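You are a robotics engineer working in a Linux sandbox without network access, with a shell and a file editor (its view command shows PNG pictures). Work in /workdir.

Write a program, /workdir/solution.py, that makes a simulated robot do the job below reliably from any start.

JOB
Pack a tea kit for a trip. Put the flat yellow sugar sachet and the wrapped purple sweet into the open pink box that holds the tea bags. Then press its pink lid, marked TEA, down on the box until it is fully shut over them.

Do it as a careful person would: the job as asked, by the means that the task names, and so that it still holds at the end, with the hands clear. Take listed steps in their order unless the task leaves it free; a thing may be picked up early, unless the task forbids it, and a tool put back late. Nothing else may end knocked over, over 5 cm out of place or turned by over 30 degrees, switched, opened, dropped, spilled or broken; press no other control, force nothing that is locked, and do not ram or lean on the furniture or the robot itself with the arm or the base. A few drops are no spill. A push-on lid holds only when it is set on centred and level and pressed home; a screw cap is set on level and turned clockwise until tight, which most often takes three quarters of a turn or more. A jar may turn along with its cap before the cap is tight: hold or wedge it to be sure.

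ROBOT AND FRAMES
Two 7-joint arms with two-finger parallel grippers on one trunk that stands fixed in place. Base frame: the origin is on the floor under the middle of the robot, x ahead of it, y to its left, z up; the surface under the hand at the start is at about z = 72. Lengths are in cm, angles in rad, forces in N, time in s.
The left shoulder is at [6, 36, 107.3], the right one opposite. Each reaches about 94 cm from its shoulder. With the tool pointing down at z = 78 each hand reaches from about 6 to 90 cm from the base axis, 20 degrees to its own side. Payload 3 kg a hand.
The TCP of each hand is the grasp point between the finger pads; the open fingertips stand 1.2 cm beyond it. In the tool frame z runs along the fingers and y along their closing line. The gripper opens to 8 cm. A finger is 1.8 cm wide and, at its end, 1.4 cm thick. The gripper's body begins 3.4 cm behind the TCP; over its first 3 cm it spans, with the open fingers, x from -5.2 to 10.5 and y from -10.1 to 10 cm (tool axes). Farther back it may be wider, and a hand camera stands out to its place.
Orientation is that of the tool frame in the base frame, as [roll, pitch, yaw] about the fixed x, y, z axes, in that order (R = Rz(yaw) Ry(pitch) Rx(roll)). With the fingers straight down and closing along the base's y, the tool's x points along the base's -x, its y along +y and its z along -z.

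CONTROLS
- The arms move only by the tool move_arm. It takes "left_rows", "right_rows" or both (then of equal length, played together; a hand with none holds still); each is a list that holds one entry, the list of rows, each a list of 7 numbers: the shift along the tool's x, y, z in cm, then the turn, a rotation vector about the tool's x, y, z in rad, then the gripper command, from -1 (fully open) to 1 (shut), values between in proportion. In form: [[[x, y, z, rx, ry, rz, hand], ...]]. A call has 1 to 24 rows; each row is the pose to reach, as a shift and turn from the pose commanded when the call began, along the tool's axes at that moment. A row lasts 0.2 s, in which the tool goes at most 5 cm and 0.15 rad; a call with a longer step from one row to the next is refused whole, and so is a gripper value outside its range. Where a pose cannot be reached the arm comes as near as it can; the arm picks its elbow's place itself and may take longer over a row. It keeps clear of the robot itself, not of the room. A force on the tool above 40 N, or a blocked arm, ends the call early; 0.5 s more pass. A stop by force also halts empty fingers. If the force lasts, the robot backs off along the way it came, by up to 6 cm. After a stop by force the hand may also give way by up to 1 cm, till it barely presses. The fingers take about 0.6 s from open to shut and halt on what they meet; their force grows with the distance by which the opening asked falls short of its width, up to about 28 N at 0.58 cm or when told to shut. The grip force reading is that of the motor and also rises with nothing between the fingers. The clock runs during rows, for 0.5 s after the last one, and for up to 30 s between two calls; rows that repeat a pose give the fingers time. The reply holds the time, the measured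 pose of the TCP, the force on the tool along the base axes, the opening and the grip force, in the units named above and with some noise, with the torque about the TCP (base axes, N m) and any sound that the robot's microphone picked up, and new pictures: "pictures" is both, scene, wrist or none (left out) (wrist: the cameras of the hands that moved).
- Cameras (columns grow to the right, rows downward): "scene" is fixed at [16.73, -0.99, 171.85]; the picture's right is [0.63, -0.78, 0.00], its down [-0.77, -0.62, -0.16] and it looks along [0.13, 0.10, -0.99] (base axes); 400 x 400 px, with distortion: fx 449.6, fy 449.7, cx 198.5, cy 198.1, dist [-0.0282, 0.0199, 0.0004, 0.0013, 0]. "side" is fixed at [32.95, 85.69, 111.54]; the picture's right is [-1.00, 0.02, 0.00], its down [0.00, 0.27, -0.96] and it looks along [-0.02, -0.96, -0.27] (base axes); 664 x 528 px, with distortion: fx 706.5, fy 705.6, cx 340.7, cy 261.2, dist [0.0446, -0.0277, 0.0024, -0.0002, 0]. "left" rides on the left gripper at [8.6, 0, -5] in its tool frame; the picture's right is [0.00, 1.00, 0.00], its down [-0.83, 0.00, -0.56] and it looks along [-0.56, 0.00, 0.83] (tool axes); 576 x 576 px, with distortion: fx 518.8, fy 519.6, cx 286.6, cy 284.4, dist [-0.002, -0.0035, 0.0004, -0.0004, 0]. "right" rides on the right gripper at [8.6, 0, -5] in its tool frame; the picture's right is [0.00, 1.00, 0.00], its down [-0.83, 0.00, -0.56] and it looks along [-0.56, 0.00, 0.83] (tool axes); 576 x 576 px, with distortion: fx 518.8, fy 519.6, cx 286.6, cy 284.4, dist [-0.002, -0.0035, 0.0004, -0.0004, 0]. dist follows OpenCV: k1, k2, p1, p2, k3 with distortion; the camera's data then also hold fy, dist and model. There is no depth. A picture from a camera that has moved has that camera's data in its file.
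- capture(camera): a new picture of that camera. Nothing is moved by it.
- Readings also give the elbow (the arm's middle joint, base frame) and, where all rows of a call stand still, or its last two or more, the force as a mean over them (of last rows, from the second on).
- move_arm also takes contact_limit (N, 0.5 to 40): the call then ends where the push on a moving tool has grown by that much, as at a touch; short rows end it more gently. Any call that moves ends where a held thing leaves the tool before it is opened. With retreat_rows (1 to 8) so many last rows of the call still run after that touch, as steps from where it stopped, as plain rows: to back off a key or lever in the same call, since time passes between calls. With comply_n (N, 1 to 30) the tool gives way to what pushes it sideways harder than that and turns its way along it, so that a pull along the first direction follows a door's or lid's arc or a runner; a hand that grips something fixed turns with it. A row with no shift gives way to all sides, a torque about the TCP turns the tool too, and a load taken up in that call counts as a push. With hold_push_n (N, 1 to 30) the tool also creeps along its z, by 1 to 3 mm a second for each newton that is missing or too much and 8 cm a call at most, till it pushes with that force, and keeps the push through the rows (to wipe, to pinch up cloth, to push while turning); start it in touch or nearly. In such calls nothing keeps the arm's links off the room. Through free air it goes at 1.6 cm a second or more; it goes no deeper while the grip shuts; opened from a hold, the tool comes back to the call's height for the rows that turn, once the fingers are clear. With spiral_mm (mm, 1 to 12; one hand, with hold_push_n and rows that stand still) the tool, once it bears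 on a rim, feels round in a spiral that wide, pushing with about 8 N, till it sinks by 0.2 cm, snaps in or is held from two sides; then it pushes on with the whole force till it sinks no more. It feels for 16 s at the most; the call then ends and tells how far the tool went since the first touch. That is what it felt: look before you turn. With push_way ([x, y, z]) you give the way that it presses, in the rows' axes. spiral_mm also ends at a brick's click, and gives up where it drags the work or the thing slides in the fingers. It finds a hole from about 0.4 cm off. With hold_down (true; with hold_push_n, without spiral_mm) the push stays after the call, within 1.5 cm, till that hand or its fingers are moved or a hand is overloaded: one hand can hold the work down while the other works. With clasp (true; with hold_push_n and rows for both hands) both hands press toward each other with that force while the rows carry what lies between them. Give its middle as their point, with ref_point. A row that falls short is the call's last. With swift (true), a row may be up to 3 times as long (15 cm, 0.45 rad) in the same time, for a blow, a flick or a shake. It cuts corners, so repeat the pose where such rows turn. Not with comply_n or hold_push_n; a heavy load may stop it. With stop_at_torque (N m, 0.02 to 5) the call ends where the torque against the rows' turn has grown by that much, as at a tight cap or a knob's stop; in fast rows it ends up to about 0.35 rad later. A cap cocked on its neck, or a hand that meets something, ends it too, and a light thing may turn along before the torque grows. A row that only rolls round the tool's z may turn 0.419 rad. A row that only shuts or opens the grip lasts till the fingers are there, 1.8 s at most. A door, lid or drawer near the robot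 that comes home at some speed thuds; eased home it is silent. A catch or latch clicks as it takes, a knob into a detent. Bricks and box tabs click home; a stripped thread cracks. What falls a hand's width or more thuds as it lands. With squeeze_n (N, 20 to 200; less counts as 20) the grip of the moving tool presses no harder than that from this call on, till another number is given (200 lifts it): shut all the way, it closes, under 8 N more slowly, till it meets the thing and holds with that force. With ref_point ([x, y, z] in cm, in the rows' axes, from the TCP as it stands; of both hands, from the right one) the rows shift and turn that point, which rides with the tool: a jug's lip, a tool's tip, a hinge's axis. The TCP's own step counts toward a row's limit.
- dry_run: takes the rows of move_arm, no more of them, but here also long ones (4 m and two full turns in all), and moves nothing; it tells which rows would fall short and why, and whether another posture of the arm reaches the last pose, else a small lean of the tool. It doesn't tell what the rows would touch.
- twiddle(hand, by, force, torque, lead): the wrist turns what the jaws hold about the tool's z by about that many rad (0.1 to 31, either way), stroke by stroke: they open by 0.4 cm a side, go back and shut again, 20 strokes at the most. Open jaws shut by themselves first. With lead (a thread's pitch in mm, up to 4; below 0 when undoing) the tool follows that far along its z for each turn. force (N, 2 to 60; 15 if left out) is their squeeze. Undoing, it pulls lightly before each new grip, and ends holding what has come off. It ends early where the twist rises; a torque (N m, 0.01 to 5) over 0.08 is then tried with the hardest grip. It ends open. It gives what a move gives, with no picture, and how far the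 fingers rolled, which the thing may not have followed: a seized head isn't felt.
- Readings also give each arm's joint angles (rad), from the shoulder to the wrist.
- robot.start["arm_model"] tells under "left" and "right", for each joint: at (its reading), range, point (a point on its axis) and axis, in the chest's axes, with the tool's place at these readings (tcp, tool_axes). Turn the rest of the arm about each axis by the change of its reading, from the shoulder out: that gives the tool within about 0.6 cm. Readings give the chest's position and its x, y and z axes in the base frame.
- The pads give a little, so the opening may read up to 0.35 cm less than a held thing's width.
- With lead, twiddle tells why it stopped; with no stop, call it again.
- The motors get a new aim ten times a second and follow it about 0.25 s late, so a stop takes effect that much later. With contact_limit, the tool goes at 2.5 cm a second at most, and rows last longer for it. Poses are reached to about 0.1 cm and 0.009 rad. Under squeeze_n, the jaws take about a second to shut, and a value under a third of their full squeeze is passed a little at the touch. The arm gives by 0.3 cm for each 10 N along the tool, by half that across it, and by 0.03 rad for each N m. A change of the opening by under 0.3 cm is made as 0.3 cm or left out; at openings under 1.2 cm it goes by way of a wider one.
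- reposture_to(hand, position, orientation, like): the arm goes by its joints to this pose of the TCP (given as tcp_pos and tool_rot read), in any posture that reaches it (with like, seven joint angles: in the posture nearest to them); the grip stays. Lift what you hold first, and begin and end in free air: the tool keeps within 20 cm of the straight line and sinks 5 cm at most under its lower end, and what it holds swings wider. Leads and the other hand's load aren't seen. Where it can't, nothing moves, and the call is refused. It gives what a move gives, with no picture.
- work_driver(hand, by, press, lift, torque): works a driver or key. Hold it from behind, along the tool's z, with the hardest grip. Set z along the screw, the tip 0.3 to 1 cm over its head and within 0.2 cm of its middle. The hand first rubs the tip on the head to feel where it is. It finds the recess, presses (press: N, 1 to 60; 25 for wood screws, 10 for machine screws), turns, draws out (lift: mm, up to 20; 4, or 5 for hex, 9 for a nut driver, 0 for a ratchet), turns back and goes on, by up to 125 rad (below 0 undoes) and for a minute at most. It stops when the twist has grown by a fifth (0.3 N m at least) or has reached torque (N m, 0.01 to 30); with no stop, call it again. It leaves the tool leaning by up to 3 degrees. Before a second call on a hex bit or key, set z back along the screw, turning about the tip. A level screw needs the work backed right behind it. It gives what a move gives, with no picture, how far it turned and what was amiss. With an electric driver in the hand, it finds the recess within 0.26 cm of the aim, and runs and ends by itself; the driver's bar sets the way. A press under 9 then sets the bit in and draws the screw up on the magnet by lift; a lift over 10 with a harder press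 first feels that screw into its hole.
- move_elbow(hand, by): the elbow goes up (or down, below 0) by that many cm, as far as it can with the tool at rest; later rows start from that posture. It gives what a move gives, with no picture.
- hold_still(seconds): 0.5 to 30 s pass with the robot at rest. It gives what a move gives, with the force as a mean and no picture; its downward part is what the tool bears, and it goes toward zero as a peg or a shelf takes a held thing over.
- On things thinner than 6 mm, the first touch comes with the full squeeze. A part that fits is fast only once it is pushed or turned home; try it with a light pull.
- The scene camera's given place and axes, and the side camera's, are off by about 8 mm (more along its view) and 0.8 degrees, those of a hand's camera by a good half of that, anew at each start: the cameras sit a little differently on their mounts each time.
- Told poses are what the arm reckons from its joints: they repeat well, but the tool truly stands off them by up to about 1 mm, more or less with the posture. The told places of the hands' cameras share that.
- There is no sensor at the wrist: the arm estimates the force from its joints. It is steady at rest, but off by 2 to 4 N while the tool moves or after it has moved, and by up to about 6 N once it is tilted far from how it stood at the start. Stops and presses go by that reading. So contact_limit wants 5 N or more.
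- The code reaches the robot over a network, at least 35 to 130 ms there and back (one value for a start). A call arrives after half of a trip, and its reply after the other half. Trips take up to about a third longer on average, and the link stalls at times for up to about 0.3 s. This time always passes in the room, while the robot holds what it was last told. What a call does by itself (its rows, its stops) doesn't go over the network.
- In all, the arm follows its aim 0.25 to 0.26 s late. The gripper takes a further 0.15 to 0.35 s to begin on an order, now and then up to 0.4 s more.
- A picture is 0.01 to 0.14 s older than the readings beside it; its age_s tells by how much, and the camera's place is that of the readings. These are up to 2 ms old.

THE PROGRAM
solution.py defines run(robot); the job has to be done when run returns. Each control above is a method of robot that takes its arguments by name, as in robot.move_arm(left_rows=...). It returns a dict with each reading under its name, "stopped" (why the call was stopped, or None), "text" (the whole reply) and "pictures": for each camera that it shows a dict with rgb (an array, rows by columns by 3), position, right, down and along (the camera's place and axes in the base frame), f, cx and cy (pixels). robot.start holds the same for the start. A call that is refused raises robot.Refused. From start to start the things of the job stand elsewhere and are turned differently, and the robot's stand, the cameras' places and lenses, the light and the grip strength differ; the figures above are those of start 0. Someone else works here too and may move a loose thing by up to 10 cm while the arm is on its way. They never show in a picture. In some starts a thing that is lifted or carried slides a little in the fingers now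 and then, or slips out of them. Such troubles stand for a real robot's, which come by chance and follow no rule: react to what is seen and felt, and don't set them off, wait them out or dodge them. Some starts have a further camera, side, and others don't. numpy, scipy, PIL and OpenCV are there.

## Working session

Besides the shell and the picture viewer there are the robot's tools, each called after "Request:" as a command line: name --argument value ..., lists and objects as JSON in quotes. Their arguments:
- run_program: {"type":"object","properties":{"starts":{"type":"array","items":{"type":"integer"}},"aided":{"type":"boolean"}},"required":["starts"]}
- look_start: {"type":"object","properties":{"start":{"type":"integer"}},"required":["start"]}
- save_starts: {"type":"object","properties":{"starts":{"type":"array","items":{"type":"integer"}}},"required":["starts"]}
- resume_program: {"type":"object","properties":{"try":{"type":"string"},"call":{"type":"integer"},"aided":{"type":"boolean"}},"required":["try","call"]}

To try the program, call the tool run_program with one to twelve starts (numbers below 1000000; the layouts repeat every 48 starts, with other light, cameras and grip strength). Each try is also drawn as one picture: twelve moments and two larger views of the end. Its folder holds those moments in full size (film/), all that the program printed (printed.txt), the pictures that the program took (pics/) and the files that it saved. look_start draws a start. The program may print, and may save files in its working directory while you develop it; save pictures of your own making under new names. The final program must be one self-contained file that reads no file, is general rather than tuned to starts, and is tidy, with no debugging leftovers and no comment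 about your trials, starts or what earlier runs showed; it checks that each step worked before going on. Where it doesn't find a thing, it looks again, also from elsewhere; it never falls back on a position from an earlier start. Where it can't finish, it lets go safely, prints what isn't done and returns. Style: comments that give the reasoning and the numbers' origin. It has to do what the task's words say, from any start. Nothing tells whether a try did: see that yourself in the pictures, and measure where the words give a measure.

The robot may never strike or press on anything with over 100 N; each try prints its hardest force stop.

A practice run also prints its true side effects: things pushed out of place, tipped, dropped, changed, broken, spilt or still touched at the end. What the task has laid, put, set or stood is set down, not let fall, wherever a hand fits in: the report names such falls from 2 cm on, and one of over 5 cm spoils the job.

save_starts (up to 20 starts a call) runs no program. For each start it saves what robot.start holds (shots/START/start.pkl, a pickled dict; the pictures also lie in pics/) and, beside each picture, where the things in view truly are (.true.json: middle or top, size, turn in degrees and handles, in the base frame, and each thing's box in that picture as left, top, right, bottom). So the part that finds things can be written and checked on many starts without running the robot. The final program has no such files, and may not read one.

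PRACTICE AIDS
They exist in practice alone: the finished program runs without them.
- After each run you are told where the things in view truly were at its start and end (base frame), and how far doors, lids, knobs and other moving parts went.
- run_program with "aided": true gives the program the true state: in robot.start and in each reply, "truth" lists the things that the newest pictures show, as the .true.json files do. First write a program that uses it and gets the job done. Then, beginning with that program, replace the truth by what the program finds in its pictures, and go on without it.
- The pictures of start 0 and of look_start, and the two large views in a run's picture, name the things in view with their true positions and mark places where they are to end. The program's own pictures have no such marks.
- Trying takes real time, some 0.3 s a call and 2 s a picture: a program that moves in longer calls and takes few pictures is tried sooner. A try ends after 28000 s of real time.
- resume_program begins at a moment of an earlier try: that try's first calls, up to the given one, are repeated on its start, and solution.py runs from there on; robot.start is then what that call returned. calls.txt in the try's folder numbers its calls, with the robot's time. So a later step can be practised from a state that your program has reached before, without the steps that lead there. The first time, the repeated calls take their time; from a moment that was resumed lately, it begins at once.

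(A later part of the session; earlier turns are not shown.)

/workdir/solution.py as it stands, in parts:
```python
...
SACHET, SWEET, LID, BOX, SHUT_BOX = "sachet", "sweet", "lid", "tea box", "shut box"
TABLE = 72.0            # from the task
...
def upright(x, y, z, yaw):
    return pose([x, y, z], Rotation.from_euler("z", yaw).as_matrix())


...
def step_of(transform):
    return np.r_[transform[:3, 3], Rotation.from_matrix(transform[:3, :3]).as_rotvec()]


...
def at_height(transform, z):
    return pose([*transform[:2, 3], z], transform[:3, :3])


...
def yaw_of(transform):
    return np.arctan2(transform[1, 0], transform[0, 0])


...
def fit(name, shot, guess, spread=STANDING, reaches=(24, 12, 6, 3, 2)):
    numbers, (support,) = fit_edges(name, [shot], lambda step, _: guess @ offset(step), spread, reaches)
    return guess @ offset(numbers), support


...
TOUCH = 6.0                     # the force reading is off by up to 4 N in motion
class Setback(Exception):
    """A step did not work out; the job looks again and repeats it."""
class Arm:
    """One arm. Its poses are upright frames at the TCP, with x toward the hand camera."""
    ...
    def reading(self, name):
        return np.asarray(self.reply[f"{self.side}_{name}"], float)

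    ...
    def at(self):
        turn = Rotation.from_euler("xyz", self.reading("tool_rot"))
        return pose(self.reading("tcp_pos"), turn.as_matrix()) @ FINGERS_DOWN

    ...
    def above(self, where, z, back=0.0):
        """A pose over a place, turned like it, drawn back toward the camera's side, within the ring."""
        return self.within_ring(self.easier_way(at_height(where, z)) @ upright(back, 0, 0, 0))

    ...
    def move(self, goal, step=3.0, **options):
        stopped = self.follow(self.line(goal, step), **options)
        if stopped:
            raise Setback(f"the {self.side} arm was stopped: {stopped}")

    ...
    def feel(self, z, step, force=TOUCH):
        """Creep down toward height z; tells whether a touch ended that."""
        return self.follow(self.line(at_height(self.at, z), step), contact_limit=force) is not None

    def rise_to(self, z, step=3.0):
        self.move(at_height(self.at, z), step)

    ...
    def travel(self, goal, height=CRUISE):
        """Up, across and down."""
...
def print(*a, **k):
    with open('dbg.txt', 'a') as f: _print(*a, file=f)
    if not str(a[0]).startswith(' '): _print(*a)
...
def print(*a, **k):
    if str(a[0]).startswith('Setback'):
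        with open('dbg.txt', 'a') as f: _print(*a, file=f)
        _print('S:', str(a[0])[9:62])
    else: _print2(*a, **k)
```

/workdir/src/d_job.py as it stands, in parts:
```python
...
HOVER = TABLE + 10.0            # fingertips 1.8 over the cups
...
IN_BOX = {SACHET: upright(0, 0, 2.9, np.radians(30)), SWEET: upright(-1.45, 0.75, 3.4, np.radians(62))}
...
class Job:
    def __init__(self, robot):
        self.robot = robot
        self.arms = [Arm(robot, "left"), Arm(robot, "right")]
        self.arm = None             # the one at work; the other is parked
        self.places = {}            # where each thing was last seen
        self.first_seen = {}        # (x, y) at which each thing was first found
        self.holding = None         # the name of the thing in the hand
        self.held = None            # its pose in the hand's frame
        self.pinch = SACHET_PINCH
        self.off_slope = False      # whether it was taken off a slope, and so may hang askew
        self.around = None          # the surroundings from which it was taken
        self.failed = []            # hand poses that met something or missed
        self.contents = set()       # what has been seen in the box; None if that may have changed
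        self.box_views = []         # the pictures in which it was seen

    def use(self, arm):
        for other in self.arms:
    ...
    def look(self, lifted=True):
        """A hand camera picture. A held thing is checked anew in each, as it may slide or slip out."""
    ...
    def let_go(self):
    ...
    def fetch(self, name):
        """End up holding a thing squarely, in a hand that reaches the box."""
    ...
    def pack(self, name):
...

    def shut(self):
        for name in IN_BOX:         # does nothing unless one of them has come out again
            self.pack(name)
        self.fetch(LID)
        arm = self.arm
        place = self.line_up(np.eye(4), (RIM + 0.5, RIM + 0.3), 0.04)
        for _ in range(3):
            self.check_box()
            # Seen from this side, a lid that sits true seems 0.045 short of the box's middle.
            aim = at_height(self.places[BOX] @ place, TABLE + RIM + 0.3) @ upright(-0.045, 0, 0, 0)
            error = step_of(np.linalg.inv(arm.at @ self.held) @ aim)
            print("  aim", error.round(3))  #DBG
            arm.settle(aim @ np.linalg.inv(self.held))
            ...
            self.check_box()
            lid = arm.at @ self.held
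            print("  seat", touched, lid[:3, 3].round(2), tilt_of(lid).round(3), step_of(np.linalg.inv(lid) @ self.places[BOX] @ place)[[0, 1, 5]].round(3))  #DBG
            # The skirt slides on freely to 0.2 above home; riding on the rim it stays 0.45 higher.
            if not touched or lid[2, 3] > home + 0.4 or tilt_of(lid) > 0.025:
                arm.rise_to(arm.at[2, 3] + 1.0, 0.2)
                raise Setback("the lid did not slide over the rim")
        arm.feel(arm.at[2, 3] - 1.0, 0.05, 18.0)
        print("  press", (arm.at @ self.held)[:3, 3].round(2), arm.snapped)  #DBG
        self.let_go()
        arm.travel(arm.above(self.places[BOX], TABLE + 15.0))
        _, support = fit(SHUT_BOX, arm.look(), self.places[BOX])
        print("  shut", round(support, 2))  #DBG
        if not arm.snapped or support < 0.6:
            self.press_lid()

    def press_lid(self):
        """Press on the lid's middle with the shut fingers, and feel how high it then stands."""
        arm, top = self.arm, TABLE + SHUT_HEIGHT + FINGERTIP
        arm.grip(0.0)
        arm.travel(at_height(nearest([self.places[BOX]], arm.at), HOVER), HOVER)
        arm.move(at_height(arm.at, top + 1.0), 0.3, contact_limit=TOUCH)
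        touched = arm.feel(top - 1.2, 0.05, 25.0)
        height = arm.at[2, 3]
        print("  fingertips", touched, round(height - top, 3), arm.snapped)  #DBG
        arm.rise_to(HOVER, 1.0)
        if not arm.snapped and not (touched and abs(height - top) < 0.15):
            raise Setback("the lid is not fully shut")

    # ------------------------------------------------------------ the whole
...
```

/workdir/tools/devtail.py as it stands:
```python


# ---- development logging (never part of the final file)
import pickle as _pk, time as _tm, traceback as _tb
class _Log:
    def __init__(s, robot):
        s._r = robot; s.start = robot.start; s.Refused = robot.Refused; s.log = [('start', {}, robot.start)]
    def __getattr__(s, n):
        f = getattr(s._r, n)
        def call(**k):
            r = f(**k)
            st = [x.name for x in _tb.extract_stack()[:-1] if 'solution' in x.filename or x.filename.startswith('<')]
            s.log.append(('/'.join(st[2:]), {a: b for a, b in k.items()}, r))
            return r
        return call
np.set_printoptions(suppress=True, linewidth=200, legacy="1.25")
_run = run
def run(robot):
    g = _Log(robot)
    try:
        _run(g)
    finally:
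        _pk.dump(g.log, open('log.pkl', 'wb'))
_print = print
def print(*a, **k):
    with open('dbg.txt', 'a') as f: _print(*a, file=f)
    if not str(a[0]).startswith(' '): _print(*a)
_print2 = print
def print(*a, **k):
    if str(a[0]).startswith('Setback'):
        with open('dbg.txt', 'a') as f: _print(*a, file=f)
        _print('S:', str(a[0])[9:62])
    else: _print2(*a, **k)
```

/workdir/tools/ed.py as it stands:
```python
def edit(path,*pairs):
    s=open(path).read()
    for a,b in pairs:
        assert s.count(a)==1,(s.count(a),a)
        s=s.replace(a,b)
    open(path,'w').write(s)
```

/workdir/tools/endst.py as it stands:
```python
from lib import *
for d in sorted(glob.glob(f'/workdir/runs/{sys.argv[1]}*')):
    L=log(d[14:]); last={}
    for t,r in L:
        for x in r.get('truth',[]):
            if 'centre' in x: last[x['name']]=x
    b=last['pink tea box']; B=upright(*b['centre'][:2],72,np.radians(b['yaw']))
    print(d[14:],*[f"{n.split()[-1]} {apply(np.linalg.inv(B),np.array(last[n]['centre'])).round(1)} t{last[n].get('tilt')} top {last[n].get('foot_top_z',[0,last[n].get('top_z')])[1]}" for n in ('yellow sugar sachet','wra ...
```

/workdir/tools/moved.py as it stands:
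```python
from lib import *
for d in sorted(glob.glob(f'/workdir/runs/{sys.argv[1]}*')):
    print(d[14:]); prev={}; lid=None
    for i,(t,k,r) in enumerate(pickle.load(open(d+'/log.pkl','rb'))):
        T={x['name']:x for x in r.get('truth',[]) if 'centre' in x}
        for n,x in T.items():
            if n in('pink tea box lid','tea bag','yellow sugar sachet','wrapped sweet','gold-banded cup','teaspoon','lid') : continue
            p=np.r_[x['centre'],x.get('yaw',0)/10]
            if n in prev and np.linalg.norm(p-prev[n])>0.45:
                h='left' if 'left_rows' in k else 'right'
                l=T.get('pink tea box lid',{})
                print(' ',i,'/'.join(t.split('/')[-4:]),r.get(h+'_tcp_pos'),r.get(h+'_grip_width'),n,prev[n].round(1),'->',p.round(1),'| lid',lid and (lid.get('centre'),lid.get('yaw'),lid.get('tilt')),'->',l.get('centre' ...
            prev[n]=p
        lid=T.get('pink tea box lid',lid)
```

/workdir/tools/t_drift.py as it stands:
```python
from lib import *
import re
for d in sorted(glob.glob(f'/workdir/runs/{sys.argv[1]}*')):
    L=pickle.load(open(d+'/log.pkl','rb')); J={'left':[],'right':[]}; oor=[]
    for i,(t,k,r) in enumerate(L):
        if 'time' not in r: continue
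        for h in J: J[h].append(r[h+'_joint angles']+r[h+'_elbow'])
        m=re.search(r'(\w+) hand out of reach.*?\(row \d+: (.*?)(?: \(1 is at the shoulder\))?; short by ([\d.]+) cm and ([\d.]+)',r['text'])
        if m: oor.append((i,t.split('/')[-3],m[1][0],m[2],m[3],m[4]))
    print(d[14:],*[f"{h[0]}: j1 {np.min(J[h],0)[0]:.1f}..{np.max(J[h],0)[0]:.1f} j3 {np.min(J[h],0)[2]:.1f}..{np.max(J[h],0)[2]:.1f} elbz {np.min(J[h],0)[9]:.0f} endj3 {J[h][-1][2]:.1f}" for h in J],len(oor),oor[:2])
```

```bash
cd /workdir; rm -rf tmp/src_v5; cp -r src tmp/src_v5; python - <<'E'
import sys; sys.path.insert(0,'tools')
from ed import edit
edit('src/d_job.py',
('''        self.box_views = []         # the pictures in which it was seen
''','''        self.box_views = []         # the pictures in which it was seen
        self.lid_on = False         # once it is, lifting the lid would take the box along
'''),
('''    def shut(self):
        for name in IN_BOX:         # does nothing unless one of them has come out again
            self.pack(name)
        self.fetch(LID)
''','''    def set_lid_on(self):
        """Set the lid on, centred and level, and push it home while it is still in the fingers."""
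        for name in IN_BOX:         # does nothing unless one of them has come out again
            self.pack(name)
        self.fetch(LID)
'''),
('''        print("  press", (arm.at @ self.held)[:3, 3].round(2), arm.snapped)  #DBG
        self.let_go()
        arm.travel(arm.above(self.places[BOX], TABLE + 15.0))
        _, support = fit(SHUT_BOX, arm.look(), self.places[BOX])
        print("  shut", round(support, 2))  #DBG
        if not arm.snapped or support < 0.6:
            self.press_lid()
''','''        print("  press", (arm.at @ self.held)[:3, 3].round(2), arm.snapped)  #DBG
        self.lid_on = True
        self.let_go()
'''),
('''        arm.move(at_height(arm.at, top + 1.0), 0.3, contact_limit=TOUCH)
        touched = arm.feel(top - 1.2, 0.05, 25.0)
        height = arm.at[2, 3]
        print("  fingertips", touched, round(height - top, 3), arm.snapped)  #DBG
        arm.rise_to(HOVER, 1.0)
        if not arm.snapped and not (touched and abs(height - top) < 0.15):
            raise Setback("the lid is not fully shut")
''','''        arm.feel(top + 0.3, 0.2)
        arm.feel(arm.at[2, 3] - 1.6, 0.07, 25.0)        # the arm gives by 1.2 under that force
        proud = arm.at[2, 3] - top
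        print("  fingertips", round(proud, 3), arm.snapped, arm.reading("ft_force"))  #DBG
        arm.rise_to(HOVER, 1.0)
        if not arm.snapped and abs(proud) > 0.18:       # before it snaps, the lid stands 0.2 proud
            self.lid_on = False
            raise Setback("the lid is not fully shut")

    def shut(self):
        """The lid counts as shut if it was heard to snap and is seen on the box; else it is pressed once more."""
        if not self.lid_on:
            self.set_lid_on()
        arm = self.arm
        arm.travel(arm.above(self.places[BOX], TABLE + 15.0))
        where, support = fit(SHUT_BOX, arm.look(), self.places[BOX])
        print("  shut", round(support, 2), step_of(np.linalg.inv(self.places[BOX]) @ where).round(2))  #DBG
        if support > 0.6:
            self.places[BOX] = upright(*where[:2, 3], TABLE, yaw_of(where))
        if not arm.snapped or support <= 0.6:
            self.press_lid()
'''))
E
cat > tools/x6.py <<'E'

Arm.snapped=property(lambda s:False,lambda s,v:None)
E
cat tools/build.sh; tools/build.sh tools/x6.py; python -m pyflakes solution.py | head
```

```text
#!/bin/bash
# usage: build.sh [final | extra.py ...]
cd /workdir
if [ "$1" = final ]; then cat src/[a-z]_*.py | grep -v '#DBG$' | python3 -c "import sys;print(sys.stdin.read().rstrip())" > solution.py
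else cat src/[a-z]_*.py "$@" tools/devtail.py > solution.py; fi
python3 -m py_compile solution.py && wc -l solution.py
1266 solution.py
python3.13: No module named pyflakes
```

Request:
run_program --starts '[13,61,7,20]' --aided true

```text
start 13: the program ran to its end; ended at 289 s after 160 calls; force stops 0; side effects: none; picture: runs/029_start13/film.png
truly, at the start (base frame, cm): yellow sugar sachet middle [55.0, -15.0, 72.3]; pink tea box top [60.5, -3.4, 72.3], turned -10.0 degrees; wrapped sweet middle [54.2, -27.3, 72.5], turned 98.0 degrees; pink tea box middle [60.5, -3.4, 74.3], turned -10.0 degrees; pink tea box lid middle [54.0, 24.0, 72.5], turned -90.0 degrees; sponge middle [72.0, -33.0, 73.6]; tea bag middle [60.5, -3.4, 74.4]; gold-banded cup middle [69.2, 22.8, 75.5], turned 165.0 degrees; gold-banded cup middle [71.6, 12.6, 75.5], turned 175.0 degrees; tea bag middle [60.5, -3.4, 73.6]; water bottle middle [85.0, -36.0, 82.6], turned -90.0 degrees; teaspoon middle [74.0, -46.0, 72.7], turned -1.0 degrees; teaspoon middle [75.0, -51.0, 72.7], turned 3.0 degrees; pink sugar box lid middle [76.5, -10.0, 76.5], turned 28.0 degrees; pink sugar box middle [76.5, -10.0, 74.3], turned 28.0 degrees
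truly, at the end (base frame, cm): yellow sugar sachet middle [60.7, -3.7, 75.1]; pink tea box top [60.7, -3.6, 72.3], turned -10.0 degrees; wrapped sweet middle [62.3, -5.0, 75.3], turned 56.0 degrees; pink tea box middle [60.7, -3.6, 74.3], turned -10.0 degrees
truly, parts that move: kettle base contact slides from 0 (shut) to 4 (open) mm: -0 at the start, -0 to -0 on the way, -0 at the end
Done: the sachet and the sweet are in the tea box and its lid is shut.

start 61: the program ran to its end; ended at 283 s after 152 calls; force stops 0; side effects: none; picture: runs/029_start61/film.png
truly, at the start (base frame, cm): yellow sugar sachet middle [55.0, -15.0, 72.3]; pink tea box top [60.5, -3.4, 72.3], turned -10.0 degrees; wrapped sweet middle [54.2, -27.3, 72.5], turned 98.0 degrees; pink tea box middle [60.5, -3.4, 74.3], turned -10.0 degrees; pink tea box lid middle [54.0, 24.0, 72.5], turned -90.0 degrees; gold-banded cup middle [69.2, 22.8, 75.5], turned 165.0 degrees; gold-banded cup middle [71.6, 12.6, 75.5], turned 175.0 degrees; tea bag middle [60.5, -3.4, 74.4]; tea bag middle [60.5, -3.4, 73.6]; sponge middle [72.0, -33.0, 73.6]; lid middle [85.0, -36.0, 93.0], turned -90.0 degrees; pink sugar box lid middle [76.5, -10.0, 76.5], turned 28.0 degrees; pink sugar box middle [76.5, -10.0, 74.3], turned 28.0 degrees
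truly, at the end (base frame, cm): yellow sugar sachet middle [60.7, -3.8, 75.1]; pink tea box top [60.7, -3.8, 72.3], turned -10.0 degrees; wrapped sweet middle [62.2, -5.2, 75.3], turned 48.0 degrees; pink tea box middle [60.7, -3.8, 74.3], turned -10.0 degrees
truly, parts that move: kettle base contact slides from 0 (shut) to 4 (open) mm: -0 at the start, -0 to -0 on the way, -0 at the end
Done: the sachet and the sweet are in the tea box and its lid is shut.

start 7: the program ran to its end; ended at 257 s after 143 calls; force stops 0; side effects: none; picture: runs/029_start7/film.png
truly, at the start (base frame, cm): yellow sugar sachet middle [45.0, -15.0, 72.3]; pink tea box top [41.8, 11.7, 72.3], turned 5.0 degrees; wrapped sweet middle [30.2, -5.9, 72.5], turned -163.0 degrees; pink tea box middle [41.8, 11.7, 74.3], turned 5.0 degrees; pink sugar box lid middle [66.5, -10.0, 76.5], turned 28.0 degrees; pink sugar box middle [66.5, -10.0, 74.3], turned 28.0 degrees; gold-banded cup middle [59.2, 22.9, 75.5], turned 165.0 degrees; pink tea box lid middle [44.0, 24.0, 72.5], turned -90.0 degrees; small paper scrap middle [75.4, 37.7, 72.1], its own corners [[74.9, 38.8, 72.1], [74.9, 36.6, 72.1], [75.9, 36.6, 72.1], [75.9, 38.8, 72.0]], 100% lying open; water bottle middle [75.0, -36.0, 82.6], turned -90.0 degrees; kettle base contact middle [86.5, -13.0, 74.6], slid to -0.0 (shut 0.0, open 0.4); black napkin holder middle [77.5, 6.5, 75.7], turned -140.0 degrees; black kettle base middle [86.5, -13.0, 73.2], turned -90.0 degrees; sponge middle [62.0, -33.0, 73.6]; gold-banded cup middle [61.6, 12.6, 75.5], turned 175.0 degrees; tea bag middle [41.8, 11.7, 74.4]
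truly, at the end (base frame, cm): yellow sugar sachet middle [41.6, 11.7, 75.1]; wrapped sweet middle [39.8, 12.7, 75.3], turned -114.0 degrees; pink tea box middle [41.7, 11.7, 74.3], turned 5.0 degrees; teaspoon middle [65.0, -51.0, 72.7], turned 3.0 degrees; teaspoon middle [64.0, -46.0, 72.7], turned -1.0 degrees; lid middle [75.0, -36.0, 93.0], turned -90.0 degrees; sponge middle [62.0, -33.0, 73.6]
truly, parts that move: kettle base contact slides from 0 (shut) to 4 (open) mm: -0 at the start, -0 to -0 on the way, -0 at the end
Done: the sachet and the sweet are in the tea box and its lid is shut.

start 20: the program ran to its end; ended at 249 s after 151 calls; force stops 0; side effects: none; picture: runs/029_start20/film.png
truly, at the start (base frame, cm): yellow sugar sachet middle [35.0, -5.0, 72.3]; pink tea box top [23.8, 21.3, 72.3], turned -69.0 degrees; wrapped sweet middle [43.6, -5.9, 72.5], turned -57.0 degrees; pink tea box middle [23.8, 21.3, 74.3], turned -69.0 degrees; gold-banded cup middle [49.2, 32.9, 75.5], turned 165.0 degrees; lid middle [65.0, -26.0, 93.0], turned -90.0 degrees; pink sugar box lid middle [56.5, 0.0, 76.5], turned 28.0 degrees; pink tea box lid middle [34.0, 34.0, 72.5], turned -90.0 degrees; pink sugar box middle [56.5, 0.0, 74.3], turned 28.0 degrees; small paper scrap middle [65.4, 47.7, 72.1], its own corners [[64.9, 48.8, 72.1], [64.9, 46.6, 72.1], [65.9, 46.6, 72.1], [65.9, 48.8, 72.0]], 100% lying open; gold-banded cup middle [51.6, 22.6, 75.5], turned 175.0 degrees; kettle base contact middle [76.5, -3.0, 74.6], slid to -0.0 (shut 0.0, open 0.4); water bottle middle [65.0, -26.0, 82.6], turned -90.0 degrees; black kettle base middle [76.5, -3.0, 73.2], turned -90.0 degrees; black napkin holder middle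 [67.5, 16.5, 75.7], turned -140.0 degrees; sponge middle [52.0, -23.0, 73.6]
truly, at the end (base frame, cm): yellow sugar sachet middle [23.8, 21.4, 75.1]; pink tea box top [23.8, 21.5, 72.3], turned -68.0 degrees; wrapped sweet middle [23.4, 19.4, 75.3], turned -13.0 degrees; pink tea box middle [23.8, 21.5, 74.3], turned -68.0 degrees; gold-banded cup middle [49.2, 32.9, 75.5], turned 165.0 degrees; small paper scrap middle [65.4, 47.7, 72.1], its own corners [[64.9, 48.8, 72.1], [64.9, 46.6, 72.1], [65.9, 46.6, 72.1], [65.9, 48.8, 72.0]], 100% lying open; teaspoon middle [54.0, -36.0, 72.7], turned -1.0 degrees; lid middle [65.0, -26.0, 93.0], turned -90.0 degrees
truly, parts that move: kettle base contact slides from 0 (shut) to 4 (open) mm: -0 at the start, -0 to -0 on the way, -0 at the end
Done: the sachet and the sweet are in the tea box and its lid is shut.
```

```bash
cd /workdir; grep -h "fingertips\|  shut\|Setback\|press" runs/029*/dbg.txt; cd tools; python endst.py 029; python t_drift.py 029; python moved.py 029
```

```text
  press [60.64 -3.51 75.94] False
  shut 0.98 [-0.07  0.05  0.02 -0.   -0.   -0.  ]
  fingertips 0.06 False [-1.7  0.7 -0.1]
  press [23.74 21.4  75.94] False
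  shut 0.99 [ 0.1  -0.01  0.02 -0.    0.    0.  ]
  fingertips 0.06 False [ 0.2 -2.8  1.1]
  press [60.67 -3.53 75.93] False
  shut 1.0 [-0.16  0.29  0.   -0.   -0.   -0.01]
  fingertips 0.06 False [0.8 1.5 2.2]
  press [41.89 11.62 75.83] False
  shut 0.98 [ 0.05 -0.02  0.01 -0.   -0.   -0.  ]
  fingertips 0.05 False [0.7 0.5 4.2]
029_start13 | sachet [ 0.  -0.1  3.1] tNone top 75.7 | sweet [ 1.8 -1.1  3.3] t29 top 76.7 | lid [0.  0.  4.5] t0 top 77.0
029_start20 | sachet [ 0.1 -0.   3.1] tNone top 75.7 | sweet [ 1.8 -1.2  3.3] t29 top 76.7 | lid [-0.  -0.   4.5] t0 top 77.0
029_start61 | sachet [0.  0.  3.1] tNone top 75.6 | sweet [ 1.7 -1.1  3.3] t31 top 76.6 | lid [0.  0.  4.5] t0 top 77.0
029_start7 | sachet [-0.1  0.   3.1] tNone top 75.6 | sweet [-1.8  1.2  3.3] t30 top 76.6 | lid [0.  0.  4.5] t0 top 77.0
029_start13 l: j1 -0.6..0.8 j3 -0.0..0.6 elbz 117 endj3 -0.0 r: j1 -0.6..0.6 j3 -0.0..0.6 elbz 125 endj3 -0.0 0 []
029_start20 l: j1 -0.6..-0.3 j3 -0.0..0.0 elbz 140 endj3 -0.0 r: j1 -0.6..1.4 j3 -0.3..0.7 elbz 112 endj3 -0.0 8 [(52, 'fly', 'r', 'the arm would meet the other arm', '0.6', '0.157'), (53, 'travel', 'r', 'the arm would meet the other arm', '0.4', '0.105')]
029_start61 l: j1 -0.6..0.9 j3 -0.1..0.6 elbz 116 endj3 -0.0 r: j1 -0.6..0.6 j3 -0.0..0.6 elbz 125 endj3 -0.0 0 []
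029_start7 l: j1 -0.6..1.1 j3 -0.5..0.7 elbz 122 endj3 -0.0 r: j1 -0.6..0.3 j3 -0.0..0.1 elbz 134 endj3 -0.0 0 []
029_start13
029_start20
029_start61
029_start7
```

View /workdir/runs/029_start13/film.png

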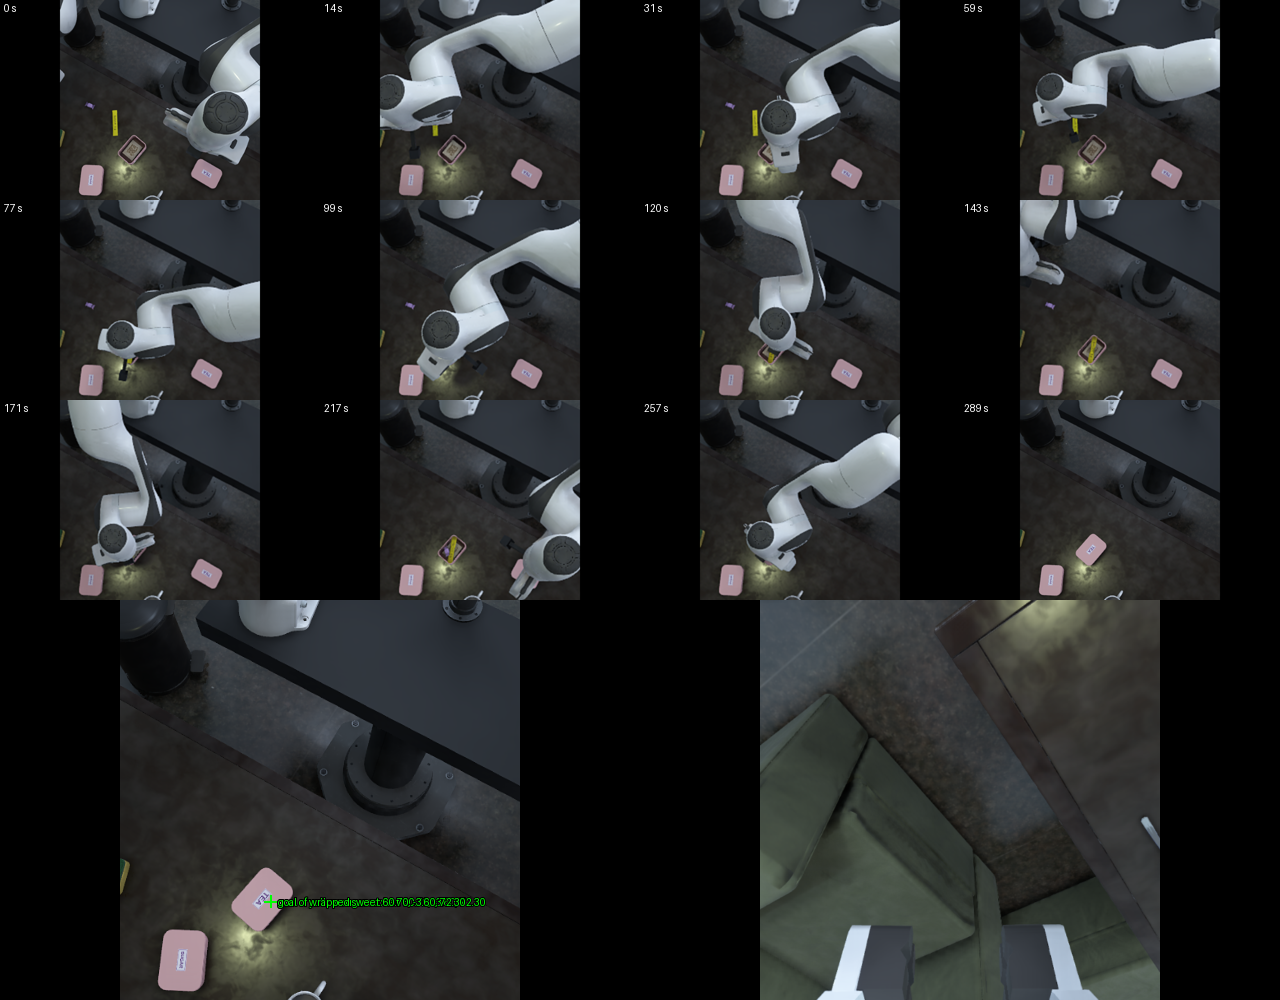

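```bash
cd /workdir; tools/build.sh /dev/null
```

```text
1264 solution.py
```

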